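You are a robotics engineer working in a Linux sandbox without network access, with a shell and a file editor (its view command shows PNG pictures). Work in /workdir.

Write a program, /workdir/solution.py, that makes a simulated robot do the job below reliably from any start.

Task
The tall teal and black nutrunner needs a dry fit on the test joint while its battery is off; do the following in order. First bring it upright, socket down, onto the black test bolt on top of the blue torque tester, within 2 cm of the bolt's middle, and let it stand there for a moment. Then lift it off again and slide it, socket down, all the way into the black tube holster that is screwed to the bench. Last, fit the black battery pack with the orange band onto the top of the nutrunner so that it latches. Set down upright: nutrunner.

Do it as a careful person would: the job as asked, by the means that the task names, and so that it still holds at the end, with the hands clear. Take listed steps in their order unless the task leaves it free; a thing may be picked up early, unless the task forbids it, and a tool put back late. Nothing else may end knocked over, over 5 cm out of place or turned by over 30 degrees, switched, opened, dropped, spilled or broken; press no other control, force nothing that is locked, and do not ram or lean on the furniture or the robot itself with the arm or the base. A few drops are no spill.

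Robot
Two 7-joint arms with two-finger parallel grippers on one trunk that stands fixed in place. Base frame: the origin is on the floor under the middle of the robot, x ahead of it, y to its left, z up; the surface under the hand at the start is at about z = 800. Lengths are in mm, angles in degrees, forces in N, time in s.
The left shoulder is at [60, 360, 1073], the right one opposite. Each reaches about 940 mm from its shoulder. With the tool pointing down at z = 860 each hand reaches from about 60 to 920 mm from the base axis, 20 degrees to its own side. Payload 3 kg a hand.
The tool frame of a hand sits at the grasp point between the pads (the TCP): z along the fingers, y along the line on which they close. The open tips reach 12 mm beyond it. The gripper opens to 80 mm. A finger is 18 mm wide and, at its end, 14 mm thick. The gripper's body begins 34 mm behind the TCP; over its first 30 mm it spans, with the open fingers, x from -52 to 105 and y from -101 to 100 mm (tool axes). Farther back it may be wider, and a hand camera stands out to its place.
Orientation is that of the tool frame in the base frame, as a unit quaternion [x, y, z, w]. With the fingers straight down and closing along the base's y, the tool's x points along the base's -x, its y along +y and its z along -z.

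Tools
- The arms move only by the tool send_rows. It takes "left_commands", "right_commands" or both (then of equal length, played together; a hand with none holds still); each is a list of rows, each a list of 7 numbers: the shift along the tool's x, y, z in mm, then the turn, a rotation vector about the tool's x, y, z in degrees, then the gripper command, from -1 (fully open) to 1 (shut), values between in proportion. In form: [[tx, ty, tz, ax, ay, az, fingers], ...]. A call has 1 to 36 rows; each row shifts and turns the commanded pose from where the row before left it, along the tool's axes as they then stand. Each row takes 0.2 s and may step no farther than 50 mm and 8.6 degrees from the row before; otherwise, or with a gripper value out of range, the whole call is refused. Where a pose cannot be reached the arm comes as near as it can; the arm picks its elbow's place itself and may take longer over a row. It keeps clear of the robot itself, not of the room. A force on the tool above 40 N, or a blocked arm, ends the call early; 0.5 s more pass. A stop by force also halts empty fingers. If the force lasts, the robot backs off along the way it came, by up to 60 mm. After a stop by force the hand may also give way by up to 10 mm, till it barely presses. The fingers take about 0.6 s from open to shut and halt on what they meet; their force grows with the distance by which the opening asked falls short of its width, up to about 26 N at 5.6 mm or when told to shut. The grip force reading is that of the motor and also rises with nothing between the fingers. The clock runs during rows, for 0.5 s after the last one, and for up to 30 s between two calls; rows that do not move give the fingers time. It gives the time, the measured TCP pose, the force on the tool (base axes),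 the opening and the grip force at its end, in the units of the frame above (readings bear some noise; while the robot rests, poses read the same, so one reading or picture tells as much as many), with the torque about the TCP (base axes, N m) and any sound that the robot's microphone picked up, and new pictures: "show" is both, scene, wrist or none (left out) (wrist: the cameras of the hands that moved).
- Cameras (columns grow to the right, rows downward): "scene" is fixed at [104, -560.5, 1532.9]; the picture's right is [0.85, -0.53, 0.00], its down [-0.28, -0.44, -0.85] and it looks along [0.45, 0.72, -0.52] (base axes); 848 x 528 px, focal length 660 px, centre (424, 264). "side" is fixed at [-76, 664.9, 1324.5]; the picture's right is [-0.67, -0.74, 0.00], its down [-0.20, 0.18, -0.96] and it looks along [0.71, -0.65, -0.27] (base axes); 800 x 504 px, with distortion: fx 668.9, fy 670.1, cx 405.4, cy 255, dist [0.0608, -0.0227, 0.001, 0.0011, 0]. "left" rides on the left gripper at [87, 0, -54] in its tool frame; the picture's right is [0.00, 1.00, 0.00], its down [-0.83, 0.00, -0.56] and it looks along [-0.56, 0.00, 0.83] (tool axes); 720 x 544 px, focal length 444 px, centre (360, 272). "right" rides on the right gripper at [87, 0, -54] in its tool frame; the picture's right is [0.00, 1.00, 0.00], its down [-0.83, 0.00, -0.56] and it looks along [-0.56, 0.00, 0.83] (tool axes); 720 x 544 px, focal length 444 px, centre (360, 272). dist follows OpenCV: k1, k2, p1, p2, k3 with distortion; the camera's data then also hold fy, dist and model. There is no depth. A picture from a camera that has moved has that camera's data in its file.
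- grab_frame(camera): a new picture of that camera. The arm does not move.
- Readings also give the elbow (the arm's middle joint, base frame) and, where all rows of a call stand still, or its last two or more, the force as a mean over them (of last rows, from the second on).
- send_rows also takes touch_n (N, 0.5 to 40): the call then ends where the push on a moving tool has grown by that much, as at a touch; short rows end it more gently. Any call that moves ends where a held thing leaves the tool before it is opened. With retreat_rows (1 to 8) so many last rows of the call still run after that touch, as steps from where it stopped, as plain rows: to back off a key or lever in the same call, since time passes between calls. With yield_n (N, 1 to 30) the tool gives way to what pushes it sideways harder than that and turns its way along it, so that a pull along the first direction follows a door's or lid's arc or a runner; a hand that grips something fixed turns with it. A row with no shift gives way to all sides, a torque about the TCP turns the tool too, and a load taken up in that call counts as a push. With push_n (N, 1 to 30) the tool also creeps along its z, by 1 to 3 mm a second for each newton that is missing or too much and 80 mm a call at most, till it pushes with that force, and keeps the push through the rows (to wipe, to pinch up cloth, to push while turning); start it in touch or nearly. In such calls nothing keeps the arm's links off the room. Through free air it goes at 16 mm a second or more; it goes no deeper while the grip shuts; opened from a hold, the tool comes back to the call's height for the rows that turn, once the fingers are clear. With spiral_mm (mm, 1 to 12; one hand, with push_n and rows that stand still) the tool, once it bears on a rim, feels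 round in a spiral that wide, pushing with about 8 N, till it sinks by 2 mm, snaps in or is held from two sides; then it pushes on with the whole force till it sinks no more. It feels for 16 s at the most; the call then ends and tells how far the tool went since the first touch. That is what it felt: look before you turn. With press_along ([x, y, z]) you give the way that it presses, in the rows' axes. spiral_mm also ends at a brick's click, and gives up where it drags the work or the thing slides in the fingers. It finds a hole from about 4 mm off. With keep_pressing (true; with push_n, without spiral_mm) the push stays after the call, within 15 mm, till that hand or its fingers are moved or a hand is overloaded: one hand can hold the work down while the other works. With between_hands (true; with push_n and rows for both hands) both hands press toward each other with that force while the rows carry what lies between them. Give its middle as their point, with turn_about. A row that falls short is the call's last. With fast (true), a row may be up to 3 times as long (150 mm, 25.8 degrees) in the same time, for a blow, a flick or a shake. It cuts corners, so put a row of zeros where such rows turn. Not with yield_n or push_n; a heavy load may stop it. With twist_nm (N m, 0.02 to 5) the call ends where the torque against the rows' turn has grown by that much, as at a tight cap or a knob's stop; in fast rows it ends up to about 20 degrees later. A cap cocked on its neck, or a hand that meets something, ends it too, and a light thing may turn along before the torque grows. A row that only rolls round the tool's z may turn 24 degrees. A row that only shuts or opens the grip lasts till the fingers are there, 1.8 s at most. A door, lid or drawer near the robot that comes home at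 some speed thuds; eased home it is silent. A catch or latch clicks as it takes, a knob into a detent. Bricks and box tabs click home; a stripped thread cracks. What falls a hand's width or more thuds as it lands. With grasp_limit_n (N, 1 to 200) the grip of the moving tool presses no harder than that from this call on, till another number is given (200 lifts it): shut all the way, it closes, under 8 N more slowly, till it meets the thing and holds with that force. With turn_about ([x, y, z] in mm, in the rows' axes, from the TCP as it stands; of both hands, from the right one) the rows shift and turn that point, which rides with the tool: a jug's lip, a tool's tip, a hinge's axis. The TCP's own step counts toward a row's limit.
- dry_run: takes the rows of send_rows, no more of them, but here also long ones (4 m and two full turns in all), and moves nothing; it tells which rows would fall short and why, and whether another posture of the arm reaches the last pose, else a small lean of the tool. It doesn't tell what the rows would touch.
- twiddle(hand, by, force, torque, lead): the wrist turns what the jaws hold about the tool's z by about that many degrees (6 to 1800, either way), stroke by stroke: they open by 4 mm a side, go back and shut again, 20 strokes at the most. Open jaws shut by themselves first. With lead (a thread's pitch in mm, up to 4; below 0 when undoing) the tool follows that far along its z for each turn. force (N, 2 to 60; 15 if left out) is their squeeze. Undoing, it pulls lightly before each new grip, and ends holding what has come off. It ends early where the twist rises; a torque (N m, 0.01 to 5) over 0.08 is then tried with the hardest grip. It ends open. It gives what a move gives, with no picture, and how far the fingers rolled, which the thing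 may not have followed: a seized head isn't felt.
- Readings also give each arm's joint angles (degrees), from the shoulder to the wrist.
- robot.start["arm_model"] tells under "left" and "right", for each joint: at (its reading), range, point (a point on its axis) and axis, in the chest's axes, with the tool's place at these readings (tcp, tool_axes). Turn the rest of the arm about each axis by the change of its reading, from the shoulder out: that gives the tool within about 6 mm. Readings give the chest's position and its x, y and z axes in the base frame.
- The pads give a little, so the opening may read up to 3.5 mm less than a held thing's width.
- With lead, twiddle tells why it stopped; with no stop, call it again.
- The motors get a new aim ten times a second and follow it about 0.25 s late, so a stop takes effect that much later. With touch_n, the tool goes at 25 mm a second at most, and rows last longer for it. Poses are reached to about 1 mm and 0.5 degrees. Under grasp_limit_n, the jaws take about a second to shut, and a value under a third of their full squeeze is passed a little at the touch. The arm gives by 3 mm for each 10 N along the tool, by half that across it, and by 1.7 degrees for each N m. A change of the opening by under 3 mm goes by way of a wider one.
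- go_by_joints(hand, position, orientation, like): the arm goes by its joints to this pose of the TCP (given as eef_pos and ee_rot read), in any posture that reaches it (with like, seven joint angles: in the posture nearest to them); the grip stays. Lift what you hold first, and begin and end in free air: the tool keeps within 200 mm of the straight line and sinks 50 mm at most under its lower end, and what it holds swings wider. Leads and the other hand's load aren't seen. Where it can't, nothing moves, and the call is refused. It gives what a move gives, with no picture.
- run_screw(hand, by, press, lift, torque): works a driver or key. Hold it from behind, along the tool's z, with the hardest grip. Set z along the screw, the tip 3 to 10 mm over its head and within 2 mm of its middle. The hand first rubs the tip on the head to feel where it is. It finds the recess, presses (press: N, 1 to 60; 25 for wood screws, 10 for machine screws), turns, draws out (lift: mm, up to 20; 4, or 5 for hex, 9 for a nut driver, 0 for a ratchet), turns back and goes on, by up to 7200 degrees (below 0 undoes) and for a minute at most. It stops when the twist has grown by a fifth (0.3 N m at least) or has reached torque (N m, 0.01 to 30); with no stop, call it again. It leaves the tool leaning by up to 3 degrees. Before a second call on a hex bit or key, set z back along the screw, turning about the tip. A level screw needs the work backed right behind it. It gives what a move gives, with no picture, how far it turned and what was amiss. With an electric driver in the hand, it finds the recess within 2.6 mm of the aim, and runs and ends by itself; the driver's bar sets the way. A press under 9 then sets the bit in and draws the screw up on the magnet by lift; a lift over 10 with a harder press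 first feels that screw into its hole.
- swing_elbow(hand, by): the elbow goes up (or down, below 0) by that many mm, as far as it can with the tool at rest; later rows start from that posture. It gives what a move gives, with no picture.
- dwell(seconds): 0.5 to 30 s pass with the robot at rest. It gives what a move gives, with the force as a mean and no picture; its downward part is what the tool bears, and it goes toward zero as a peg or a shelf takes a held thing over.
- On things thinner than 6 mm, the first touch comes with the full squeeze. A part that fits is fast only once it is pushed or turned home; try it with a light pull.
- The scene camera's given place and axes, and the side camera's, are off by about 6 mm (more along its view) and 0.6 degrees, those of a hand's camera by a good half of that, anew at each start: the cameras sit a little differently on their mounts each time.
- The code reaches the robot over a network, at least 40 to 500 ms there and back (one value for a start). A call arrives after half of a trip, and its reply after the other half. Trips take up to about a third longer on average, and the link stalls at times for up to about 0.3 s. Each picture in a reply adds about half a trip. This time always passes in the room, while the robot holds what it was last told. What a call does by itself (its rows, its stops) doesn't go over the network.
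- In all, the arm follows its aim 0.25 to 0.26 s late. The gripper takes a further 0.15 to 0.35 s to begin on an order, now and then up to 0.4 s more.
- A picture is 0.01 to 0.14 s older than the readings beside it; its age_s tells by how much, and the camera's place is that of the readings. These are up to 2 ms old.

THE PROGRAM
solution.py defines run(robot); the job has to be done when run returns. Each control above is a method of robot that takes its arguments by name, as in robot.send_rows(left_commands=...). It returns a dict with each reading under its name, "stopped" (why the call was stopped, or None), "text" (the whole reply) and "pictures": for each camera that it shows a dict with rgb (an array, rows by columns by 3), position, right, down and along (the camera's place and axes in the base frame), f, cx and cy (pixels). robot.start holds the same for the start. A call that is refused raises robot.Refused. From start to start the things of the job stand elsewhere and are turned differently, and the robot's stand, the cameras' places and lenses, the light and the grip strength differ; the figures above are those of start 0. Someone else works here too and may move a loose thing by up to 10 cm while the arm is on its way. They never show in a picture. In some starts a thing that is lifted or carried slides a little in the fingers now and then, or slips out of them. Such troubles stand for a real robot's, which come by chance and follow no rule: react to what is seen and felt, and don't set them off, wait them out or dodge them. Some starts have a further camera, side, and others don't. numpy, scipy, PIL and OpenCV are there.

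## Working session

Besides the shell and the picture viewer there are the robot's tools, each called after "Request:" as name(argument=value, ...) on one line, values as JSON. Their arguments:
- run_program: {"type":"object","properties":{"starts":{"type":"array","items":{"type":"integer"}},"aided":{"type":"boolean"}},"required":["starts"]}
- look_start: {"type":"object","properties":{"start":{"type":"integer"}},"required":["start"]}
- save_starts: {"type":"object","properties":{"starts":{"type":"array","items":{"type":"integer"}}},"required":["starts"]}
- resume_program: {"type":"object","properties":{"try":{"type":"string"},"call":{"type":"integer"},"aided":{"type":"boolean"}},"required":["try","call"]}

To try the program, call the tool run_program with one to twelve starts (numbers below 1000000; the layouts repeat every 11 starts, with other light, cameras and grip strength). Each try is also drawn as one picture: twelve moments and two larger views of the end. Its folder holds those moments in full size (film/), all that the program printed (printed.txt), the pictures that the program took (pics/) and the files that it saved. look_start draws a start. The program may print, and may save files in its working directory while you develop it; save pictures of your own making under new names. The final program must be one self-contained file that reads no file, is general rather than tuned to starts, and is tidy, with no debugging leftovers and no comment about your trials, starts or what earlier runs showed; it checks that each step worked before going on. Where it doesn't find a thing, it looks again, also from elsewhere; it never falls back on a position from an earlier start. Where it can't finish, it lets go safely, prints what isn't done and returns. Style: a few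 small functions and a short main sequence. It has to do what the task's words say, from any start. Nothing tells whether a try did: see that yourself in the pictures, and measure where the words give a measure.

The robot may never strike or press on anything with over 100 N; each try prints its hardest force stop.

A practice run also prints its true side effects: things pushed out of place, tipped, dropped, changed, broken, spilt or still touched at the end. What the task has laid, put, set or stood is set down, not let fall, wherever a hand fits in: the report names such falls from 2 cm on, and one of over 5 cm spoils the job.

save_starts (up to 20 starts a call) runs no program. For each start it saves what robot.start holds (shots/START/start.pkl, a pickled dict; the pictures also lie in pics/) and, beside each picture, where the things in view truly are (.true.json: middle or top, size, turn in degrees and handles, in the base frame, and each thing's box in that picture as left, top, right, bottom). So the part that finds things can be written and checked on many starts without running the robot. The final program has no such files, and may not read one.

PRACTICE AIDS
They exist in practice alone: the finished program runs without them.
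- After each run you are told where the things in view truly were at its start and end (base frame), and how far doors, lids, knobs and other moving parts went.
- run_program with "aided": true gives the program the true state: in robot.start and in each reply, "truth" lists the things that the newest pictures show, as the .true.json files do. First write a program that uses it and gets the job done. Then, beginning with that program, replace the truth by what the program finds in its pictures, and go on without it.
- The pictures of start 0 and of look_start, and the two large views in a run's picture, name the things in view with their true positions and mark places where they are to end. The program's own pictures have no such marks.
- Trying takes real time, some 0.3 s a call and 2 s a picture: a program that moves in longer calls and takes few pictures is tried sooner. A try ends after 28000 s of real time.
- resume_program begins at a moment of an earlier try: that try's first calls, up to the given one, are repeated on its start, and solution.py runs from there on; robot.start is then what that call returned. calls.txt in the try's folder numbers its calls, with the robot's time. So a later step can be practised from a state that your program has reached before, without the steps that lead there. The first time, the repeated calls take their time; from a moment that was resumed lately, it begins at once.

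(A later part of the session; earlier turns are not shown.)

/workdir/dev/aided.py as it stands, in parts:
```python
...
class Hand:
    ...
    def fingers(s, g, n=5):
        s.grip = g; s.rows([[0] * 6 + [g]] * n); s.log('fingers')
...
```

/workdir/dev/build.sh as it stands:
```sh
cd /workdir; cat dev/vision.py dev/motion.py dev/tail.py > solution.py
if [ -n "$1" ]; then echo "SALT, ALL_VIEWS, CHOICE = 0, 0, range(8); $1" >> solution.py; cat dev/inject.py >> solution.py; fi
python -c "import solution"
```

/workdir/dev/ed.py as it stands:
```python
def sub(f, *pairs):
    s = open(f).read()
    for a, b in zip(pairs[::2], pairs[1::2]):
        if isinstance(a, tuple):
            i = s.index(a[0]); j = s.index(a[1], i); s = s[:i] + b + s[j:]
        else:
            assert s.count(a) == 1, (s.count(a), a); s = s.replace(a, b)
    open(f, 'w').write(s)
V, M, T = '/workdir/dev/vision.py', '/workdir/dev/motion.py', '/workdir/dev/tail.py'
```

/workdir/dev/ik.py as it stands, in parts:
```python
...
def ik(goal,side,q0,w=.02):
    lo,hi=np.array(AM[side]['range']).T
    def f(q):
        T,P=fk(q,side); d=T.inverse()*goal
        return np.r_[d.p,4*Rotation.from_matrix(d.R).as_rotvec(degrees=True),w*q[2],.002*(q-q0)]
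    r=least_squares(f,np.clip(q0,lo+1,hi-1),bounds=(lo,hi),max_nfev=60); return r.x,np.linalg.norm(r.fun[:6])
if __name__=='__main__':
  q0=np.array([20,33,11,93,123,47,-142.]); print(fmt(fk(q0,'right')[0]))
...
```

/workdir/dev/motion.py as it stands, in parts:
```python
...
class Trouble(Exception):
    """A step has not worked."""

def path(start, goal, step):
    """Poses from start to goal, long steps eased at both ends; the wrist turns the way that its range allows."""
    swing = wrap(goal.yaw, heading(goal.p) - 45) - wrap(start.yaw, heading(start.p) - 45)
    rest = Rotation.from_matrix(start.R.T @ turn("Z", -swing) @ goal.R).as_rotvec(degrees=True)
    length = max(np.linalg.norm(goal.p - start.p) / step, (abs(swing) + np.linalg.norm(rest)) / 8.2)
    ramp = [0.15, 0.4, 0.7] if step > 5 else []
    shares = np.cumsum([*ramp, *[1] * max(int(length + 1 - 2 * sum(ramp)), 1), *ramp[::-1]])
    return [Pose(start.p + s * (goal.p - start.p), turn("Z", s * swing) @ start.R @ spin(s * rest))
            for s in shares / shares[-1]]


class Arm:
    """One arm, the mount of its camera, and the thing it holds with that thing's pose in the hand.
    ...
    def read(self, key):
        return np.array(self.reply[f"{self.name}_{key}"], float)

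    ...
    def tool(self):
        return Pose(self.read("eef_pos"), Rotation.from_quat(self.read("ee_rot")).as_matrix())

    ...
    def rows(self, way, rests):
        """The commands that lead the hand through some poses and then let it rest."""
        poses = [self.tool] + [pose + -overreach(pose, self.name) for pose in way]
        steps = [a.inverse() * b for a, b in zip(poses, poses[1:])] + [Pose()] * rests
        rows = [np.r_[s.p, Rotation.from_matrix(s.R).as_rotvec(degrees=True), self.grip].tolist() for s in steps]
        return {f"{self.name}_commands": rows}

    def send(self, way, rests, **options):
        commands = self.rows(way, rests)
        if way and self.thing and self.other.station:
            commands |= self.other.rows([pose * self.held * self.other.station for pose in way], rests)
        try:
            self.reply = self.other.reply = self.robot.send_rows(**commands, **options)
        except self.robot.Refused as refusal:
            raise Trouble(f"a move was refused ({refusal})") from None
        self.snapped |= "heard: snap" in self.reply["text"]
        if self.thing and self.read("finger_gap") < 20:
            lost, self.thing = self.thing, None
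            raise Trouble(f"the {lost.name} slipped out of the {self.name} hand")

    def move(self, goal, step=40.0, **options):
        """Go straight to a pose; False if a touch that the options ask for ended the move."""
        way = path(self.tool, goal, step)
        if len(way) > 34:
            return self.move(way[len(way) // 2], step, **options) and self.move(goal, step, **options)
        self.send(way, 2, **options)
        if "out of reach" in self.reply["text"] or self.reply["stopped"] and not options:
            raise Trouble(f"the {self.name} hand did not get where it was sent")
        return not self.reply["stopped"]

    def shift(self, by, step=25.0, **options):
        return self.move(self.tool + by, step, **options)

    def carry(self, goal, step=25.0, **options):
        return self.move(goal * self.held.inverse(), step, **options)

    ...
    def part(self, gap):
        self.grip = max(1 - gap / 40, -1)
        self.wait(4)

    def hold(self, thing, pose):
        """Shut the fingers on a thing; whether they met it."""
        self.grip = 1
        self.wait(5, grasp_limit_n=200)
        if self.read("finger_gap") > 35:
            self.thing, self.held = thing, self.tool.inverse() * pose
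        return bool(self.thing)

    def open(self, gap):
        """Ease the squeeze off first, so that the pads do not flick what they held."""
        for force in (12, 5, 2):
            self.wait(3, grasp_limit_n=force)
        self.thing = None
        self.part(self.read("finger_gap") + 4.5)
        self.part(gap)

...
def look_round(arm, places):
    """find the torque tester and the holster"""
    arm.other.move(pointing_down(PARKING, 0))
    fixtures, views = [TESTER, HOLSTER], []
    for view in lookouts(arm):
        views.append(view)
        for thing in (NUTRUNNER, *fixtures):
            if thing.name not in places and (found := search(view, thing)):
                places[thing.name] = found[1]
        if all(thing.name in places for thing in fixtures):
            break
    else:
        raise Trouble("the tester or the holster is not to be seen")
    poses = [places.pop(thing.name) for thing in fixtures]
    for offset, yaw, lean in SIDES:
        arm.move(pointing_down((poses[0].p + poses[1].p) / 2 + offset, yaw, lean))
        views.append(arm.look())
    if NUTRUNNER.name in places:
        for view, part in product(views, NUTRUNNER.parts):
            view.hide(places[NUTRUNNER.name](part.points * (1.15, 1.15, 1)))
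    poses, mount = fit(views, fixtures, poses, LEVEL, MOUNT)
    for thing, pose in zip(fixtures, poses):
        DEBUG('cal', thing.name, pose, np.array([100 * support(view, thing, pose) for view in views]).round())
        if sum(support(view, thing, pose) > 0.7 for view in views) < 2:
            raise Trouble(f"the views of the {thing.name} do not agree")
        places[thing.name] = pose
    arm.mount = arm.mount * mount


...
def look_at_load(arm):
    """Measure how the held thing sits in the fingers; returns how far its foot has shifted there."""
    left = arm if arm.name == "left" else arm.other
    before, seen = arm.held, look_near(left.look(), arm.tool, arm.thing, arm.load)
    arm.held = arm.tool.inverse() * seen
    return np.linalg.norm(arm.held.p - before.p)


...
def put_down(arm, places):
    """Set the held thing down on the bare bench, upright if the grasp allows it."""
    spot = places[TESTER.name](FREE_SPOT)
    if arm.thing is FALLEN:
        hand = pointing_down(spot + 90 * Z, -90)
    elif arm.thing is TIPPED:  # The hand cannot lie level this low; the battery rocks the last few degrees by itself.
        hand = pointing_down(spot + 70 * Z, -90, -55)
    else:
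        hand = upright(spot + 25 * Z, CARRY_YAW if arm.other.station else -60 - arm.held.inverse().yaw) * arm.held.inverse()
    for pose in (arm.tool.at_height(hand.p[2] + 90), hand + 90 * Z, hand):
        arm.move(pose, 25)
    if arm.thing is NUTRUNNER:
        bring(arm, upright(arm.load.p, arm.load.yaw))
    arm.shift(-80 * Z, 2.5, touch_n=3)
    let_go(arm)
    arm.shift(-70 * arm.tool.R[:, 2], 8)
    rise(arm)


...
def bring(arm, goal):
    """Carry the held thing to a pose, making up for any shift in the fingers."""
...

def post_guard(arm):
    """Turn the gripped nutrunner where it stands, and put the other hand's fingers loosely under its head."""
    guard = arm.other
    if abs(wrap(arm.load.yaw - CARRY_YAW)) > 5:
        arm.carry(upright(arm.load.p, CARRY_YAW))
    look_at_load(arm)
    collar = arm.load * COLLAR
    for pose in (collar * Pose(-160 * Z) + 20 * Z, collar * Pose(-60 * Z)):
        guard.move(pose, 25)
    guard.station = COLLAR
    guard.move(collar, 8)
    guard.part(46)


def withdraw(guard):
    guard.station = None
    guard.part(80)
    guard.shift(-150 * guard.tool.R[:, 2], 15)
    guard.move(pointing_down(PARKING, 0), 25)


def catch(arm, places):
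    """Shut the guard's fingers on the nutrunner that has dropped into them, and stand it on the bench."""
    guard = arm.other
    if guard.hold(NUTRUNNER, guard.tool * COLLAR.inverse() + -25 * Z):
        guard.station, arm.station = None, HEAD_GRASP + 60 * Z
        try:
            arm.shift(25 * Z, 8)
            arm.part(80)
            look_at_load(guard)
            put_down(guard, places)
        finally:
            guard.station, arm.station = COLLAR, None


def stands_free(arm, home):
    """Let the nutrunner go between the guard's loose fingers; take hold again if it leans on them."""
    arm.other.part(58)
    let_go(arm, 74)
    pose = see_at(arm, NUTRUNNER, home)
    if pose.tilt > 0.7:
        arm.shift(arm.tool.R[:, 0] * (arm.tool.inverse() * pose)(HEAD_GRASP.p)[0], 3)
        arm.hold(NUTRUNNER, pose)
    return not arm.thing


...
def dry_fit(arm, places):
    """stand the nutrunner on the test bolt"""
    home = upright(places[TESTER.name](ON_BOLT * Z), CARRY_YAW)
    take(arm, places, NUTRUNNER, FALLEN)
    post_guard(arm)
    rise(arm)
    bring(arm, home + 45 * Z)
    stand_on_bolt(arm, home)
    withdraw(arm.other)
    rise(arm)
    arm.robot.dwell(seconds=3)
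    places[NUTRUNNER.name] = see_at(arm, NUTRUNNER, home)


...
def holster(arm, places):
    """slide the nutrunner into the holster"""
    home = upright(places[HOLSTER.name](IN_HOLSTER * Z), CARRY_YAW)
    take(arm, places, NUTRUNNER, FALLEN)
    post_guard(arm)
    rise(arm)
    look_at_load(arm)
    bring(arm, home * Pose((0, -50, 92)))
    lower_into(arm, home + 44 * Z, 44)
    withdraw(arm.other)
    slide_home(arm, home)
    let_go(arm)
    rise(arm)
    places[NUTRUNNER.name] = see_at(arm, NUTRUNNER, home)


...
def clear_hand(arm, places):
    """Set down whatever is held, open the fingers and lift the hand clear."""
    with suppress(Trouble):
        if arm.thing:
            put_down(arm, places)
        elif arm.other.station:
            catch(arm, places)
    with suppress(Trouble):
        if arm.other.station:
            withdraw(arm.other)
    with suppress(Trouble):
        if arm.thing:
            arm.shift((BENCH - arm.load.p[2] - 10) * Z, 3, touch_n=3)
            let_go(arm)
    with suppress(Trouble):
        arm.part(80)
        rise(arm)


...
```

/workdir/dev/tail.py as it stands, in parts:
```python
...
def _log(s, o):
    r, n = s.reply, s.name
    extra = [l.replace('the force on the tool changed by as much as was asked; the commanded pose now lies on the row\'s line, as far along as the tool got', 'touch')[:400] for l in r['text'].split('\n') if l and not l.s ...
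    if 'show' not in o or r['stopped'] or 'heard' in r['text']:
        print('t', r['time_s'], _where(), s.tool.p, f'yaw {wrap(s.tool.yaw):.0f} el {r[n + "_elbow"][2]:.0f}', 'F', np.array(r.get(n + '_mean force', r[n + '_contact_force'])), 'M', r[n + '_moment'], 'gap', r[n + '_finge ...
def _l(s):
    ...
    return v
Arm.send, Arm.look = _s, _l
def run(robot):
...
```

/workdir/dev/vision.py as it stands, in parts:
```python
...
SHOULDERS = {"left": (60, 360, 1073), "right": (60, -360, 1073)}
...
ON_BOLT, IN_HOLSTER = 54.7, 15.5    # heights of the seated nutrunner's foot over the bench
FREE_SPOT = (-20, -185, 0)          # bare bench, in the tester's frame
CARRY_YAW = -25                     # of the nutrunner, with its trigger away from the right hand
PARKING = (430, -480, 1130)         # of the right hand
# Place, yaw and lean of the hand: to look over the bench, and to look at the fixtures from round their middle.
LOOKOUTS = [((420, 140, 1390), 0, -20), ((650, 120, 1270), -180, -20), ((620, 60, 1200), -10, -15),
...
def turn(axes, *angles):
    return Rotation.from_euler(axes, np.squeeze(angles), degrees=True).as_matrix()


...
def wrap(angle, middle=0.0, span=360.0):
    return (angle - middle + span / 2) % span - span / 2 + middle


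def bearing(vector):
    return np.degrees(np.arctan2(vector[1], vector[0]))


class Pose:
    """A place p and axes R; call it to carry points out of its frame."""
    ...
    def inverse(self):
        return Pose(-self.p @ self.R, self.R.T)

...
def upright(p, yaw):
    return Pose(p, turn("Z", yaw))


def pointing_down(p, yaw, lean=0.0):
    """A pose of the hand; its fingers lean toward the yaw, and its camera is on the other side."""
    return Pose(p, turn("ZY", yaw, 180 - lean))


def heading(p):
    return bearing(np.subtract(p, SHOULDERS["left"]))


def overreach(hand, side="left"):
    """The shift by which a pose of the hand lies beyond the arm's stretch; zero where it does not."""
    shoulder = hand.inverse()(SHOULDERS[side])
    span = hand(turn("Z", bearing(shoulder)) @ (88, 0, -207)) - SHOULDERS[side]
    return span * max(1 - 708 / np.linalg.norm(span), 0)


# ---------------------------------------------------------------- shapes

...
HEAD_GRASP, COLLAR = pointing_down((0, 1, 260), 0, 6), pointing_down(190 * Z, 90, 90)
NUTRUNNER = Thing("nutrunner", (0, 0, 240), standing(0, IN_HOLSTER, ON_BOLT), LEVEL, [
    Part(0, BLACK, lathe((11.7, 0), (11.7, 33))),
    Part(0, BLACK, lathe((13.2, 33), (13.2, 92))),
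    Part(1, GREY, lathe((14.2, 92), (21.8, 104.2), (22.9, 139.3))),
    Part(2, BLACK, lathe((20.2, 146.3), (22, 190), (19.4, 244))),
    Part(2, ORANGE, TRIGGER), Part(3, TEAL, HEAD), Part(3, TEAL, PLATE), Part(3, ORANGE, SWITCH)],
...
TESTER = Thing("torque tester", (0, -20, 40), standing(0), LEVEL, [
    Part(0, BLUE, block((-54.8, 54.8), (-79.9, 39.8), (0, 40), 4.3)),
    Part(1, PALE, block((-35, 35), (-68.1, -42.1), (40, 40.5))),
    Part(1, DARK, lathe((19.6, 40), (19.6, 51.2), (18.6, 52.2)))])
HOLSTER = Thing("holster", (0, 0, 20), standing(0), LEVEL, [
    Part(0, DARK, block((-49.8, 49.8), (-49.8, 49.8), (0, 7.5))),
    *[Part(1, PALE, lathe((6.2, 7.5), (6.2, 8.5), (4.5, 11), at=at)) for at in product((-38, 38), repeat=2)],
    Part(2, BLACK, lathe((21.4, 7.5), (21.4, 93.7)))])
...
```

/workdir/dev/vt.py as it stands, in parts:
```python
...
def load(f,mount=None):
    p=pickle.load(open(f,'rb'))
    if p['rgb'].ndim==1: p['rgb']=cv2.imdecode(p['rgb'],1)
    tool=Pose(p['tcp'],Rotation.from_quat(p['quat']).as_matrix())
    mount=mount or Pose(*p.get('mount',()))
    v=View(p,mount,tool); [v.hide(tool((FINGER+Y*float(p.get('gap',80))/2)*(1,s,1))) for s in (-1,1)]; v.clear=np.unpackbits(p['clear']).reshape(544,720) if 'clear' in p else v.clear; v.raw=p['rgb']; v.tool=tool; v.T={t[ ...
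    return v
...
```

View /workdir/start0/pics/000_scene.png

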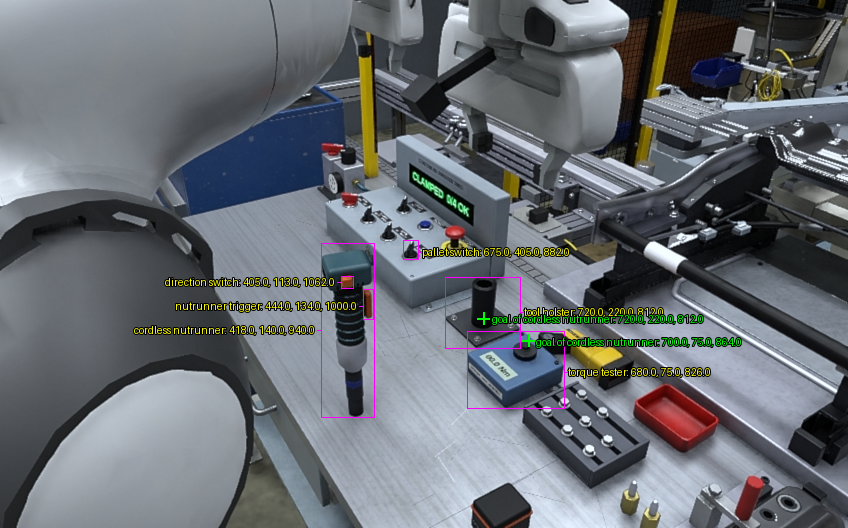

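View /workdir/start0/pics/000_side.png

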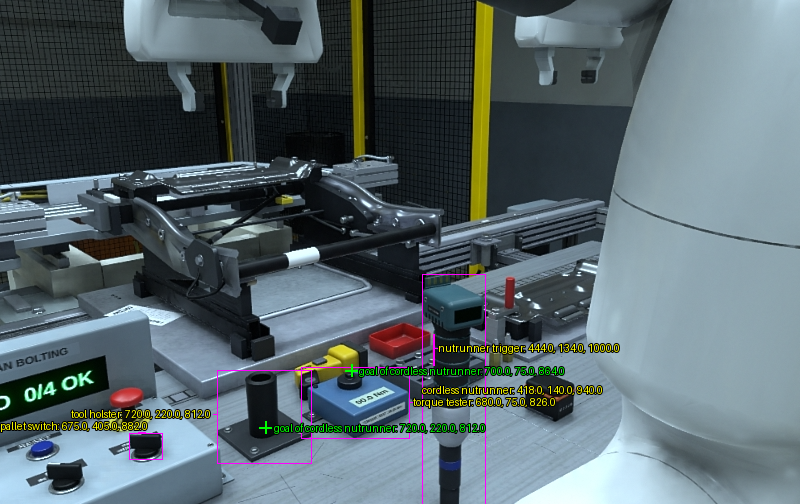

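```bash
cd /workdir; python dev/ik.py; python - <<'E'
import pickle,numpy as np
for k in range(20):
    s=pickle.load(open(f'/workdir/shots/{k}/start.pkl','rb'))
    print(k,s['left_eef_pos'],s['right_eef_pos'],s['right_joint angles'],s['chest position'])
print(s['arm_model']['right']['range'])
E
```

```text
[ 716.6    96.78 1068.23] yaw 67.4 tilt 90.5
(418, 140) 79 [  33.    0.    0.  155.  131.   73. -162.] 0 [  45.   13.    0.  136.  142.   65. -162.] 0 [  47.   -0.    0.  135.  138.   53. -152.] 0
(606, 155) 68 [  28.   17.    0.  131.  136.   66. -158.] 0 [  37.   31.    0.  107.  141.   55. -156.] 0 [  38.   21.    0.  107.  137.   46. -147.] 0
(357, 190) 87 [  40.    2.    0.  153.  131.   73. -161.] 0 [  53.   15.    0.  134.  142.   64. -162.] 0 [  54.    1.    0.  133.  138.   53. -152.] 0
(489, 30) 67 [  18.   -4.    0.  161.  128.   75. -162.] 0 [  32.    9.    0.  143.  142.   67. -163.] 0 [  34.   -6.    0.  141.  138.   54. -152.] 0
(399, 296) 88 [  47.   15.    0.  133.  135.   66. -158.] 0 [  56.   29.    0.  110.  142.   56. -156.] 0 [  57.   19.    0.  109.  137.   47. -148.] 0
(490, -26) 63 [  10.   -9.   -0.  166.  125.   77. -162.] 0 [  27.    5.    0.  149.  141.   69. -164.] 0 [  29.  -11.    0.  148.  138.   55. -152.] 0
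(450, -23) 66 [  10.  -13.   -0.  171.  122.   78. -162.] 0 [  29.    1.    0.  154.  141.   70. -164.] 0 [  31.  -16.    0.  153.  137.   55. -152.] 0
(542, 344) 81 [  44.   30.    0.  110.  136.   58. -153.] 0 [  51.   48.    0.   79.  137.   45. -147.] 0 [  52.   39.    0.   78.  131.   38. -138.] 0
(380, -90) 65 [  52.  -24.  -68.  174.   90.   70. -166.] 43 [  23.  -13.    0.  171.  136.   74. -165.] 0 [  28.  -36.    0.  170.  132.   54. -147.] 0
(350, 400) 94 [  56.   25.    0.  118.  136.   61. -155.] 0 [  64.   40.    0.   91.  139.   49. -151.] 0 [  64.   31.    1.   90.  134.   41. -142.] 0
(750, 75) 57 [  20.   25.    0.  118.  136.   61. -155.] 0 [  28.   41.    0.   91.  139.   49. -151.] 0 [  28.   32.    0.   90.  134.   41. -142.] 0
(770, 255) 66 [  32.   43.    0.   88.  134.   51. -147.] 0 [  46.   82.  -29.   25.  140.   34. -115.] 0 [  40.   69.   -0.   30.  108.   27. -110.] 0
(720, 170) 64 [  27.   29.    0.  111.  136.   59. -153.] 0 [  35.   46.    0.   81.  138.   46. -148.] 0 [  35.   37.    0.   81.  131.   39. -139.] 0
(465, 95) 73 [  26.   -0.    0.  156.  130.   74. -162.] 0 [  39.   13.    0.  137.  142.   65. -162.] 0 [  41.   -1.    0.  136.  138.   53. -152.] 0
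(array([-19., -30.,   1., 140.,   0.,  71., -18.]), np.float64(0.0002658585598086041))
(array([ -19.,   -3.,   -0.,  140.,  113.,   70., -141.]), np.float64(7.32969058767188e-05))
(array([ -11.,  -15.,   -0.,  139.,   90.,   26., -106.]), np.float64(0.00018674779727636786))
(array([-14., -30.,   1., 151.,  53.,  30., -74.]), np.float64(0.0003281726661736149))
0 [568.2, 311.7, 1294.7] [467.1, -131.7, 1313.6] [18.1, -14.0, 9.3, 97.9, 2.2, 95.9, 27.4] [0.0, 0.2, 1072.8]
1 [466.6, 256.8, 1270.6] [526.1, -145.1, 1305.7] [19.4, -5.8, 4.9, 90.6, 0.5, 95.2, 24.4] [-0.1, 0.0, 1073.0]
2 [511.0, 404.5, 1270.3] [558.3, -36.7, 1239.1] [28.4, 6.9, 5.0, 85.1, -0.6, 88.0, 33.4] [-0.1, 0.0, 1073.0]
3 [557.1, 303.2, 1211.4] [580.2, -243.6, 1294.2] [7.5, -2.7, 4.9, 88.8, 0.2, 93.9, 12.4] [-0.1, -0.2, 1072.9]
4 [470.3, 480.8, 1250.4] [485.1, -2.3, 1282.7] [33.5, 1.1, 6.7, 86.0, -0.1, 93.0, 40.2] [-0.2, -0.1, 1072.8]
5 [557.7, 274.7, 1270.0] [458.4, -158.4, 1289.6] [15.2, -18.8, 9.3, 106.2, 3.0, 92.4, 24.1] [0.1, -0.0, 1072.8]
6 [527.1, 153.4, 1235.3] [537.9, -224.2, 1314.0] [9.2, -8.4, 5.9, 92.1, 0.9, 96.2, 15.2] [0.1, -0.1, 1073.0]
7 [484.0, 380.0, 1316.3] [482.5, -52.0, 1217.0] [29.1, -7.1, 6.5, 105.2, 0.8, 81.8, 35.5] [-0.0, 0.1, 1073.0]
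8 [509.8, 195.1, 1226.1] [592.8, -248.8, 1232.2] [6.8, -3.0, 4.8, 98.3, 0.2, 84.7, 11.6] [0.1, 0.0, 1073.1]
9 [402.6, 369.3, 1308.2] [485.0, -9.5, 1293.5] [34.4, 0.8, 5.2, 84.7, -0.1, 94.5, 39.6] [-0.0, -0.0, 1073.1]
10 [489.4, 231.5, 1309.8] [555.3, -142.7, 1264.2] [18.8, -2.6, 4.8, 93.1, 0.2, 89.4, 23.6] [0.0, -0.0, 1072.8]
11 [472.7, 346.1, 1270.9] [505.2, -113.8, 1265.8] [23.6, -8.4, 4.9, 99.5, 0.7, 88.9, 28.4] [-0.0, 0.1, 1073.0]
12 [491.5, 381.0, 1306.4] [568.4, -89.1, 1223.1] [22.7, 2.8, 5.5, 92.6, -0.3, 84.5, 28.2] [-0.1, -0.0, 1073.1]
13 [511.8, 373.9, 1254.4] [483.9, -33.9, 1290.8] [31.8, -2.5, 5.6, 89.1, 0.2, 93.4, 37.4] [0.0, 0.2, 1073.0]
14 [579.4, 296.5, 1267.2] [521.1, -140.4, 1305.7] [19.4, -6.2, 5.6, 91.0, 0.6, 95.2, 25.0] [0.0, -0.2, 1073.3]
15 [399.0, 370.4, 1255.5] [556.9, -57.9, 1257.8] [26.5, 5.1, 5.1, 84.7, -0.4, 90.3, 31.6] [0.0, -0.2, 1072.9]
16 [510.2, 288.1, 1278.2] [583.1, -102.2, 1242.9] [20.8, 4.8, 5.8, 87.2, -0.5, 88.0, 26.6] [-0.2, 0.0, 1072.9]
17 [604.2, 205.8, 1226.1] [564.9, -194.2, 1265.8] [12.3, -4.3, 5.6, 94.9, 0.4, 89.4, 17.9] [0.1, 0.2, 1073.1]
18 [456.9, 364.3, 1220.2] [563.8, -72.2, 1252.2] [24.9, 4.6, 5.1, 86.1, -0.4, 89.3, 30.0] [-0.2, 0.1, 1073.0]
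19 [600.3, 205.9, 1267.9] [529.6, -229.8, 1297.4] [7.3, -11.0, 7.2, 97.5, 1.4, 93.5, 14.4] [0.1, -0.0, 1073.1]
[[-164.0, 164.0], [-99.0, 99.0], [-164.0, 164.0], [6.0, 174.0], [-164.0, 164.0], [-33.0, 179.0], [-209.0, 119.0]]
```

```bash
cd /workdir; cat > /tmp/k.py <<'E'
exec(open('/workdir/dev/ik.py').read().split("if __name__")[0])
np.set_printoptions(precision=0)
q0=np.array([30,25,0,115,135,55,-150.])
for Q in ((270,-480),):
  print(Q)
  for p in ((418,140),(606,155),(357,190),(489,30),(399,296),(490,-26),(450,-23),(542,344),(400,-90),(350,400),(750,75),(770,270),(770,220),(720,170),(465,95),(700,25)):
    y=bearing(np.subtract(p,Q)); h=bearing(np.subtract(p,(60,-360)))
    c=pointing_down((*p,990),y,90)
    print(p,round(y),round(y-h),*[f'{q} {e:.0f} {np.linalg.norm(overreach(g,"right")):.0f}' for (q,e),g in ((ik(g,'right',q0),g) for g in (c*Pose(-110*Z)+20*Z,c,c+110*Z))])
for g in (pointing_down((520,-520,1130),10,90),pointing_down((560,-480,1130),15,90)): print(ik(g,'right',q0))
E
python /tmp/k.py
```

```text
(270, -480)
(418, 140) 77 22 [  38.   -2.    0.  154.  137.   68. -161.] 0 0 [  47.   13.    0.  136.  146.   64. -164.] 0 0 [  48.   -1.    0.  135.  143.   51. -154.] 0 0
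(606, 155) 62 19 [  34.   14.    0.  130.  146.   59. -161.] 0 0 [  39.   30.    0.  108.  150.   52. -161.] 0 0 [  40.   20.    0.  107.  146.   42. -153.] 0 0
(357, 190) 83 21 [  46.   -1.    0.  153.  140.   67. -162.] 0 0 [  54.   14.    0.  135.  148.   63. -164.] 0 0 [  56.    1.    0.  133.  144.   50. -155.] 0 0
(489, 30) 67 24 [  22.   -6.   -0.  159.  132.   71. -160.] 0 0 [  33.    9.    0.  143.  143.   67. -163.] 0 0 [  35.   -6.    0.  141.  139.   54. -153.] 0 0
(399, 296) 81 18 [  53.   13.    0.  133.  148.   60. -162.] 0 0 [  58.   28.    0.  111.  152.   53. -162.] 0 0 [  59.   18.    0.  110.  148.   42. -155.] 0 0
(490, -26) 64 26 [  14.  -10.   -0.  164.  126.   74. -159.] 0 0 [  27.    5.   -0.  149.  139.   69. -163.] 0 0 [  29.  -11.   -0.  148.  136.   56. -151.] 0 0
(450, -23) 69 28 [  13.  -14.   -0.  167.  121.   76. -158.] 0 0 [  28.    1.   -0.  153.  137.   71. -163.] 0 0 [  30.  -16.   -0.  153.  133.   57. -150.] 0 0
(542, 344) 72 16 [  49.   28.    0.  109.  150.   50. -160.] 0 0 [  53.   47.    0.   79.  151.   40. -157.] 0 0 [  54.   38.    0.   78.  145.   31. -149.] 0 0
(400, -90) 72 33 [  51.  -38.  -60.  174.   90.   55. -157.] 3 0 [  18.   -8.   -0.  165.  125.   77. -162.] 0 0 [  22.  -30.   -0.  165.  121.   63. -143.] 0 0
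(350, 400) 85 16 [  62.   22.    0.  118.  152.   54. -162.] 0 0 [  66.   39.    0.   92.  153.   45. -161.] 0 0 [  67.   30.    0.   90.  148.   35. -153.] 0 0
(750, 75) 49 17 [  25.   23.   -0.  117.  149.   54. -161.] 0 0 [  29.   40.   -0.   91.  151.   45. -159.] 0 0 [  30.   31.   -0.   90.  146.   35. -151.] 0 0
(770, 270) 56 15 [  37.   43.    0.   83.  150.   40. -156.] 0 0 [  54.   83.  -47.   26.  163.   25. -118.] 11 22 [ 57.  82. -70.  26. 162.  24. -94.] 9 20
(770, 220) 54 15 [  34.   37.   -0.   93.  150.   44. -158.] 0 0 [  39.   63.   -0.   50.  144.   28. -148.] 0 0 [  40.   56.   -0.   48.  134.   21. -136.] 0 0
(720, 170) 55 17 [  32.   27.   -0.  110.  150.   51. -160.] 0 0 [  36.   45.   -0.   82.  150.   41. -157.] 0 0 [  37.   37.   -0.   80.  145.   32. -149.] 0 0
(465, 95) 71 23 [  31.   -3.    0.  155.  136.   69. -161.] 0 0 [  40.   12.    0.  137.  145.   64. -163.] 0 0 [  42.   -1.    0.  136.  141.   52. -154.] 0 0
(700, 25) 50 19 [  21.   14.   -0.  131.  147.   60. -162.] 0 0 [  27.   30.   -0.  109.  151.   52. -161.] 0 0 [  28.   19.   -0.  108.  147.   42. -154.] 0 0
(array([ -30.,  -24.,   -1.,  156.,  128.,   55., -144.]), np.float64(9.207044488304321e-05))
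(array([ -23.,  -19.,   -1.,  151.,  130.,   54., -145.]), np.float64(7.642168886467984e-05))
```

```bash
cd /workdir; cp dev/vision.py dev/vision_v4.py; cp dev/motion.py dev/motion_v4.py; cat > /tmp/e.py <<'E'
import sys; sys.path.insert(0,'/workdir/dev')
from ed import *
sub(V, '''CARRY_YAW = -25                     # of the nutrunner, with its trigger away from the right hand
PARKING = (430, -480, 1130)         # of the right hand
''', '''PARKING = (560, -480, 1130), 15, 90  # place, yaw and lean of the idle right hand
POSTURE = [20, 10, 0, 135, 135, 60, -155]  # joint angles that hold the right hand level, its camera underneath
''',
('def heading(p):', '# ---------------------------------------------------------------- shapes'), '''def heading(p, side="left"):
    return bearing(np.subtract(p, SHOULDERS[side]))


def carried(p):
    """The nutrunner's pose at a place, with its trigger turned away from the right hand."""
    return upright(p, heading(p, "right") - 65)


def overreach(hand, side="left"):
    """The shift by which a hand lies beyond the arm's stretch, if at all; the right hand's is along its fingers."""
    shoulder = hand.inverse()(SHOULDERS[side])
    span = hand(turn("Z", bearing(shoulder)) @ (88, 0, -207)) - SHOULDERS[side]
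    excess = span * max(1 - 708 / np.linalg.norm(span), 0)
    return excess if side == "left" else 1.2 * np.linalg.norm(excess) * hand.R[:, 2]


''')
sub(M, 'def path(start, goal, step):', 'def path(start, goal, step, side):',
'wrap(goal.yaw, heading(goal.p) - 45) - wrap(start.yaw, heading(start.p) - 45)', 'wrap(goal.yaw, heading(goal.p, side) - 45) - wrap(start.yaw, heading(start.p, side) - 45)',
'path(self.tool, goal, step)', 'path(self.tool, goal, step, self.name)',
('    def send(self, way', '        self.snapped |='), '''    def call(self, control, **arguments):
        try:
            self.reply = self.other.reply = control(**arguments)
        except self.robot.Refused as refusal:
            raise Trouble(f"a move was refused ({refusal})") from None

    def send(self, way, rests, **options):
        commands = self.rows(way, rests)
        if way and self.thing and self.other.station:
            commands |= self.other.rows([pose * self.held * self.other.station for pose in way], rests)
        self.call(self.robot.send_rows, **commands, **options)
''',
'    def shift(self, by', '''    def swing(self, goal):
        """Go to a pose by the joints."""
        self.call(self.robot.go_by_joints, hand=self.name, like=POSTURE,
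                  position=goal.p.tolist(), orientation=Rotation.from_matrix(goal.R).as_quat().tolist())

    def shift(self, by''',
'''        hand = upright(spot + 25 * Z, CARRY_YAW if arm.other.station else -60 - arm.held.inverse().yaw) * arm.held.inverse()
''', '''        yaw = carried(spot).yaw if arm.other.station else -60 - arm.held.inverse().yaw
        hand = upright(spot + 25 * Z, yaw) * arm.held.inverse()
''',
'''        bring(arm, upright(arm.load.p, arm.load.yaw))
''', '''        with suppress(Trouble):
            bring(arm, upright(arm.load.p, arm.load.yaw))
''',
('def post_guard', 'def stands_free'), '''def post_guard(arm):
    """Turn the gripped nutrunner where it stands, and put the other hand's fingers loosely under its head."""
    guard = arm.other
    if abs(wrap(arm.load.yaw - carried(arm.load.p).yaw)) > 4:
        arm.carry(carried(arm.load.p))
    look_at_load(arm)
    collar = arm.load * COLLAR
    try:
        guard.swing(collar * Pose(-110 * Z) + 20 * Z)
    except Trouble:
        return print("The right hand cannot get at the nutrunner; the left one carries it alone.")
    guard.station = COLLAR
    guard.move(collar * Pose(-55 * Z), 25)
    guard.move(collar, 8)
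    guard.part(46)


def withdraw(guard):
    guard.part(80)
    if guard.station:
        guard.station = None
        guard.shift(-110 * guard.tool.R[:, 2], 15)
    guard.swing(pointing_down(*PARKING))


def catch(arm, places):
    """Shut the guard's fingers on the nutrunner that has dropped into them, and stand it on the bench."""
    guard = arm.other
    if guard.hold(NUTRUNNER, guard.tool * COLLAR.inverse() + -38 * Z):
        guard.station, arm.station = None, HEAD_GRASP + 60 * Z
        try:
            arm.shift(25 * Z, 8)
            arm.part(80)
            put_down(guard, places)
        finally:
            guard.station, arm.station, guard.thing = COLLAR, None, None


''',
'    arm.other.move(pointing_down(PARKING, 0))\n', '    withdraw(arm.other)\n',
'upright(places[TESTER.name](ON_BOLT * Z), CARRY_YAW)', 'carried(places[TESTER.name](ON_BOLT * Z))',
'upright(places[HOLSTER.name](IN_HOLSTER * Z), CARRY_YAW)', 'carried(places[HOLSTER.name](IN_HOLSTER * Z))',
('''    with suppress(Trouble):
        if arm.other.station:
            withdraw''', '''    with suppress(Trouble):
        arm.part(80)'''), '''    with suppress(Trouble):
        withdraw(arm.other)
    with suppress(Trouble):
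        if arm.thing:
            put_down(arm, places)
''')
sub(T, "Arm.send, Arm.look = _s, _l", '''_swing = Arm.swing
def _sw(s, goal):
    try: _swing(s, goal)
    except Trouble as e: print('SWING', e); raise
    _log(s, {})
Arm.send, Arm.look, Arm.swing = _s, _l, _sw''',
'''if s.other.station else '')''', '''if s.other.station else '', np.array(r['right_joint angles']).round().astype(int) if s.other.station or n == 'right' else '')''')
E
python /tmp/e.py && sh dev/build.sh
```

```text
(no output)
```

Request:
run_program(starts=[6,15,8,9], aided=true)

```text
start 6: the program ran to its end; ended at 773 s after 217 calls; force stops 0; side effects: none; picture: runs/039_start6/film.png
truly, at the start (base frame, mm): cordless nutrunner middle [490.0, -26.0, 940.0], turned 139.0 degrees; torque tester middle [680.0, 25.0, 826.0], turned -90.0 degrees; tool holster top [720.0, 170.0, 812.0], turned -90.0 degrees; direction switch middle [471.0, -2.0, 1062.0], slid to 0.0 (shut 0.0, open 12.0); nutrunner trigger middle [472.0, -47.0, 1000.0], slid to -0.0 (shut 0.0, open 6.0); pallet switch middle [675.0, 355.0, 882.0], turned to 0.0 degrees (shut 0.0, open 90.0); test bolt middle [700.0, 25.0, 856.0], turned to 0.0 degrees (shut 0.0, open 790.0)
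truly, at the end (base frame, mm): cordless nutrunner middle [513.0, 13.0, 823.0], turned -89.0 degrees; torque tester middle [680.0, 25.0, 826.0], turned -90.0 degrees; tool holster top [720.0, 170.0, 812.0], turned -90.0 degrees; left nest clamp middle [705.0, -370.0, 882.0], turned to 0.0 degrees (shut 0.0, open 100.0); direction switch middle [510.0, 134.0, 855.0], slid to 4.3 (shut 0.0, open 12.0); nutrunner trigger middle [539.0, 73.0, 824.0], slid to -0.0 (shut 0.0, open 6.0); seat pan middle [729.0, -610.0, 843.0], turned -90.0 degrees; alignment pin middle [645.0, -300.0, 827.0], turned -70.0 degrees; test bolt middle [700.0, 25.0, 856.0], turned to 0.0 degrees (shut 0.0, open 790.0); alignment pin middle [645.0, -265.0, 827.0], turned -90.0 degrees; pallet switch middle [675.0, 355.0, 882.0], turned to 0.0 degrees (shut 0.0, open 90.0); emergency stop button middle [770.0, 340.0, 898.0], slid to 0.0 (shut 0.0, open 8.0); battery pack middle [451.0, -202.0, 826.0], turned -87.0 degrees; flange bolt middle [647.0, -188.0, 826.0], turned -43.0 degrees; flange bolt middle [646.0, -98.0, 826.0], turned -89.0 degrees; flange bolt middle [682.0, -187.0, 826.0], turned 26.0 degrees
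truly, parts that move: direction switch slides from 0 (shut) to 12 (open) mm: 0 at the start, 0 to 12 on the way, 4.3 at the end; nutrunner trigger slides from 0 (shut) to 6 (open) mm: -0 at the start, -0 to -0 on the way, -0 at the end; pallet switch turns from 0 (shut) to 90 (open) degrees: 0 at the start, 0 to 0 on the way, 0 at the end; test bolt turns from 0 (shut) to 790 (open) degrees: 0 at the start, 0 to 0 on the way, 0 at the end; left nest clamp turns from 0 (shut) to 100 (open) degrees: 0 at the start, 0 to 0 on the way, 0 at the end; emergency stop button slides from 0 (shut) to 8 (open) mm: 0 at the start, 0 to 0 on the way, 0 at the end; scanner trigger slides from 0 (shut) to 4 (open) mm: -0 at the start, -0 to -0 on the way, -0 at the end; slide switch turns from 0 (shut) to 90 (open) degrees: 0 at the start, 0 to 0 on the way, 0 at the end
                                                                                                                                                                                                                                                                                                                                                                                                                                                                                                                                                                                                                                                                                                                                                                                                                                                                                                                                                                                                                                                                                                                                                                                                                                                                                                                                                                                                                                                                                                                                                                                         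                                                                                                                                                                                                                                                                                                                                                                                                                                                                                                                                                                                                                                                                                                                                                                                                                                                                                                                                                                                                  RETURNED

start 15: the program ran to its end; ended at 459 s after 133 calls; force stops 0; side effects: none; picture: runs/039_start15/film.png
truly, at the start (base frame, mm): cordless nutrunner middle [399.0, 296.0, 940.0], turned -179.0 degrees; torque tester middle [680.0, 125.0, 826.0], turned -90.0 degrees; tool holster top [720.0, 270.0, 812.0], turned -90.0 degrees; direction switch middle [369.0, 301.0, 1062.0], slid to 0.0 (shut 0.0, open 12.0); nutrunner trigger middle [399.0, 269.0, 1000.0], slid to -0.0 (shut 0.0, open 6.0); flange bolt middle [645.0, -40.0, 826.0], turned -67.0 degrees; flange bolt middle [645.0, -85.0, 826.0], turned -44.0 degrees; flange bolt middle [645.0, 5.0, 826.0], turned -90.0 degrees; battery pack middle [480.0, -100.0, 826.0], turned -90.0 degrees; flange bolt middle [680.0, -40.0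, 826.0], turned 2.0 degrees; flange bolt middle [680.0, -85.0, 826.0], turned 25.0 degrees; flange bolt middle [680.0, 5.0, 826.0], turned -21.0 degrees
truly, at the end (base frame, mm): cordless nutrunner middle [409.0, 45.0, 823.0], turned 68.0 degrees; torque tester middle [680.0, 125.0, 826.0], turned -90.0 degrees; tool holster top [720.0, 270.0, 812.0], turned -90.0 degrees; direction switch middle [366.0, -68.0, 855.0], slid to 2.8 (shut 0.0, open 12.0); seat pan middle [729.0, -510.0, 843.0], turned -90.0 degrees; nutrunner trigger middle [361.0, 0.0, 824.0], slid to -0.0 (shut 0.0, open 6.0); left nest clamp middle [705.0, -270.0, 882.0], turned to 0.0 degrees (shut 0.0, open 100.0); battery pack middle [495.0, -106.0, 826.0], turned -95.0 degrees; right nest clamp middle [705.0, -751.0, 882.0], turned to 0.0 degrees (shut 0.0, open 100.0); alignment pin middle [645.0, -200.0, 827.0], turned -70.0 degrees; flange bolt middle [645.0, -85.0, 826.0], turned -44.0 degrees; flange bolt middle [645.0, -40.0, 826.0], turned -67.0 degrees; flange bolt middle [645.0, 5.0, 826.0], turned -90.0 degrees
truly, parts that move: direction switch slides from 0 (shut) to 12 (open) mm: 0 at the start, 0 to 2.8 on the way, 2.8 at the end; nutrunner trigger slides from 0 (shut) to 6 (open) mm: -0 at the start, -0 to -0 on the way, -0 at the end; left nest clamp turns from 0 (shut) to 100 (open) degrees: 0 at the start, 0 to 0 on the way, 0 at the end; right nest clamp turns from 0 (shut) to 100 (open) degrees: 0 at the start, 0 to 0 on the way, 0 at the end; test bolt turns from 0 (shut) to 790 (open) degrees: 0 at the start, 0 to 0 on the way, 0 at the end; pallet switch turns from 0 (shut) to 90 (open) degrees: 0 at the start, 0 to 0 on the way, 0 at the end; emergency stop button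 slides from 0 (shut) to 8 (open) mm: 0 at the start, 0 to 0 on the way, 0 at the end; scanner trigger slides from 0 (shut) to 4 (open) mm: -0 at the start, -0 to -0 on the way, -0 at the end
                                                                                                                                                                                                                                                                                                                                                                                                                                                                                                                                                                                                                                                                                                                                                                                                                                                                                                                                                                                                                                                                                                                                                                                                                                                                                                                                                                                                                                                                                                                                                                                                                                                                                                                                                                                                                                                                                                                                                                                                                                                                                                                                                                                                                                                                                                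                                                                                                                                                                                                                                                                                           RETURNED

start 8: the program ran to its end; ended at 352 s after 140 calls; force stops 0; side effects: none; picture: runs/039_start8/film.png
truly, at the start (base frame, mm): cordless nutrunner middle [450.0, -23.0, 940.0], turned 119.0 degrees; torque tester middle [680.0, 75.0, 826.0], turned -90.0 degrees; tool holster top [720.0, 220.0, 812.0], turned -90.0 degrees; direction switch middle [441.0, 6.0, 1062.0], slid to 0.0 (shut 0.0, open 12.0); nutrunner trigger middle [426.0, -36.0, 1000.0], slid to -0.0 (shut 0.0, open 6.0); left nest clamp middle [705.0, -319.0, 882.0], turned to 0.0 degrees (shut 0.0, open 100.0); alignment pin middle [645.0, -250.0, 827.0], turned -70.0 degrees; alignment pin middle [645.0, -215.0, 827.0], turned -90.0 degrees; flange bolt middle [645.0, -135.0, 826.0], turned -44.0 degrees; flange bolt middle [680.0, -135.0, 826.0], turned 25.0 degrees; test bolt middle [700.0, 75.0, 856.0], turned to 0.0 degrees (shut 0.0, open 790.0); battery pack middle [480.0, -150.0, 826.0], turned -90.0 degrees; flange bolt middle [645.0, -90.0, 826.0], turned -67.0 degrees; pallet switch middle [675.0, 405.0, 882.0], turned to 0.0 degrees (shut 0.0, open 90.0); flange bolt middle [680.0, -90.0, 826.0], turned 2.0 degrees; flange bolt middle [715.0, -90.0, 826.0], turned 71.0 degrees
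truly, at the end (base frame, mm): cordless nutrunner middle [721.0, 221.0, 954.0], turned -23.0 degrees; torque tester middle [680.0, 75.0, 826.0], turned -90.0 degrees; tool holster top [720.0, 220.0, 812.0], turned -90.0 degrees; battery pack middle [722.0, 222.0, 1120.0], turned -23.0 degrees; direction switch middle [747.0, 205.0, 1076.0], slid to 0.0 (shut 0.0, open 12.0); nutrunner trigger middle [732.0, 246.0, 1014.0], slid to -0.0 (shut 0.0, open 6.0); left nest clamp middle [705.0, -319.0, 882.0], turned to 0.0 degrees (shut 0.0, open 100.0); seat pan middle [729.0, -560.0, 843.0], turned -90.0 degrees; alignment pin middle [645.0, -250.0, 827.0], turned -70.0 degrees; pallet switch middle [675.0, 405.0, 882.0], turned to 0.0 degrees (shut 0.0, open 90.0); alignment pin middle [645.0, -215.0, 827.0], turned -90.0 degrees; emergency stop button middle [770.0, 390.0, 898.0], slid to 0.0 (shut 0.0, open 8.0); test bolt middle [700.0, 75.0, 856.0], turned to 0.0 degrees (shut 0.0, open 790.0); right nest clamp middle [705.0, -801.0, 882.0], turned to 0.0 degrees (shut 0.0, open 100.0)
truly, parts that move: direction switch slides from 0 (shut) to 12 (open) mm: 0 at the start, 0 to 0.1 on the way, 0 at the end; nutrunner trigger slides from 0 (shut) to 6 (open) mm: -0 at the start, -0 to -0 on the way, -0 at the end; left nest clamp turns from 0 (shut) to 100 (open) degrees: 0 at the start, 0 to 0 on the way, 0 at the end; test bolt turns from 0 (shut) to 790 (open) degrees: 0 at the start, 0 to 0 on the way, 0 at the end; pallet switch turns from 0 (shut) to 90 (open) degrees: 0 at the start, 0 to 0 on the way, 0 at the end; right nest clamp turns from 0 (shut) to 100 (open) degrees: 0 at the start, 0 to 0 on the way, 0 at the end; emergency stop button slides from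 0 (shut) to 8 (open) mm: 0 at the start, 0 to 0 on the way, 0 at the end; scanner trigger slides from 0 (shut) to 4 (open) mm: -0 at the start, -0 to -0 on the way, -0 at the end
                                                                                                                                                                                                                                                                                                                                                                                                                                                                                                                                                                                                                                                                                                                                                                                                                                                                                                                                                                                                                                                                                                                                                                                                                                                                                                                                                                                                                                                                                                                                                                                                                                                                                                                                                                                                                                                                                                                                                                                                                                                                                                                                                                                                                                                                                                            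                                                                                                                                                                                                                                                                               RETURNED

start 9: the program ran to its end; ended at 332 s after 139 calls; force stops 0; side effects: none; picture: runs/039_start9/film.png
truly, at the start (base frame, mm): cordless nutrunner middle [543.0, 344.0, 940.0], turned -151.0 degrees; torque tester middle [730.0, 125.0, 826.0], turned -90.0 degrees; tool holster top [770.0, 270.0, 812.0], turned -90.0 degrees; direction switch middle [514.0, 335.0, 1062.0], slid to 0.0 (shut 0.0, open 12.0); nutrunner trigger middle [556.0, 320.0, 1000.0], slid to -0.0 (shut 0.0, open 6.0)
truly, at the end (base frame, mm): cordless nutrunner middle [770.0, 271.0, 955.0], turned -23.0 degrees; torque tester middle [730.0, 125.0, 826.0], turned -90.0 degrees; tool holster top [770.0, 270.0, 812.0], turned -90.0 degrees; battery pack middle [769.0, 273.0, 1121.0], turned -24.0 degrees; direction switch middle [794.0, 256.0, 1077.0], slid to 0.1 (shut 0.0, open 12.0); nutrunner trigger middle [780.0, 297.0, 1015.0], slid to -0.0 (shut 0.0, open 6.0); seat pan middle [779.0, -510.0, 843.0], turned -90.0 degrees; left nest clamp middle [755.0, -270.0, 882.0], turned to 0.0 degrees (shut 0.0, open 100.0); pallet switch middle [725.0, 455.0, 882.0], turned to 0.0 degrees (shut 0.0, open 90.0); right nest clamp middle [755.0, -751.0, 882.0], turned to 0.0 degrees (shut 0.0, open 100.0); emergency stop button middle [820.0, 440.0, 898.0], slid to 0.0 (shut 0.0, open 8.0); test bolt middle [750.0, 125.0, 856.0], turned to -0.0 degrees (shut 0.0, open 790.0);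 alignment pin middle [695.0, -200.0, 827.0], turned -70.0 degrees
truly, parts that move: direction switch slides from 0 (shut) to 12 (open) mm: 0 at the start, 0 to 0.1 on the way, 0.1 at the end; nutrunner trigger slides from 0 (shut) to 6 (open) mm: -0 at the start, -0 to -0 on the way, -0 at the end; left nest clamp turns from 0 (shut) to 100 (open) degrees: 0 at the start, 0 to 0 on the way, 0 at the end; right nest clamp turns from 0 (shut) to 100 (open) degrees: 0 at the start, 0 to 0 on the way, 0 at the end; test bolt turns from 0 (shut) to 790 (open) degrees: 0 at the start, 0 to 0 on the way, -0 at the end; pallet switch turns from 0 (shut) to 90 (open) degrees: 0 at the start, 0 to 0 on the way, 0 at the end; emergency stop button slides from 0 (shut) to 8 (open) mm: 0 at the start, 0 to 0 on the way, 0 at the end; scanner trigger slides from 0 (shut) to 4 (open) mm: -0 at the start, -0 to -0 on the way, -0 at the end
                                                                                                                                                                                                                                                                                                                                                                                                                                                                                                                                                                                                                                                                                                                                                                                                                                                                                                                                                                                                                                                                                                                                                                                                                                                                                                                                                                                                                                                                                                               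                                                                                                                                                                                                                                                                                                                                                                                                                                                                                                                                                                                                                                                                                                                                                                                                                                                                                                                                                                                                                                                                            RETURNED
```

```bash
cd /workdir; python dev/brief.py 039 900
```

```text
== 039_start6 RETURNED ['772.9'] hold62 SLIP dry_fit/bring/carry/move [94s #6] left hand did not get where it was sent. touch182 [196s #11] N is not where it was seen. hold39 down hold49 swing down hold39 SLIP dry_fit/take/put_down/let_g [590s #27] N slipped out of the left hand. [647s #30] N is not where it was seen. [711s #34] N is not where it was seen. [763s #37] N is not where it was seen. [772s #37] Not done: stand the N on the test bolt. [772s #37] Not done: slide the N into the holster. [772s #37] Not done: latch the battery onto the N.
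== 039_start8 RETURNED ['351.5'] hold62 p4 p-1 hold62 p-7 p-3 hold49 SNAP
== 039_start9 RETURNED ['332.4'] hold62 p0 hold62 p-1 p0 hold50 SNAP
== 039_start15 RETURNED ['459.2'] hold62 p0 [117s #9] N is not where it was put. down [224s #13] N is not where it was seen. [283s #16] N is not where it was seen. [338s #19] N is not where it was seen. [395s #22] N is not where it was seen. [451s #25] N is not where it was seen. [459s #25] Not done: stand the N on the test bolt. [459s #25] Not done: slide the N into the holster. [459s #25] Not done: latch the battery onto the N.
```

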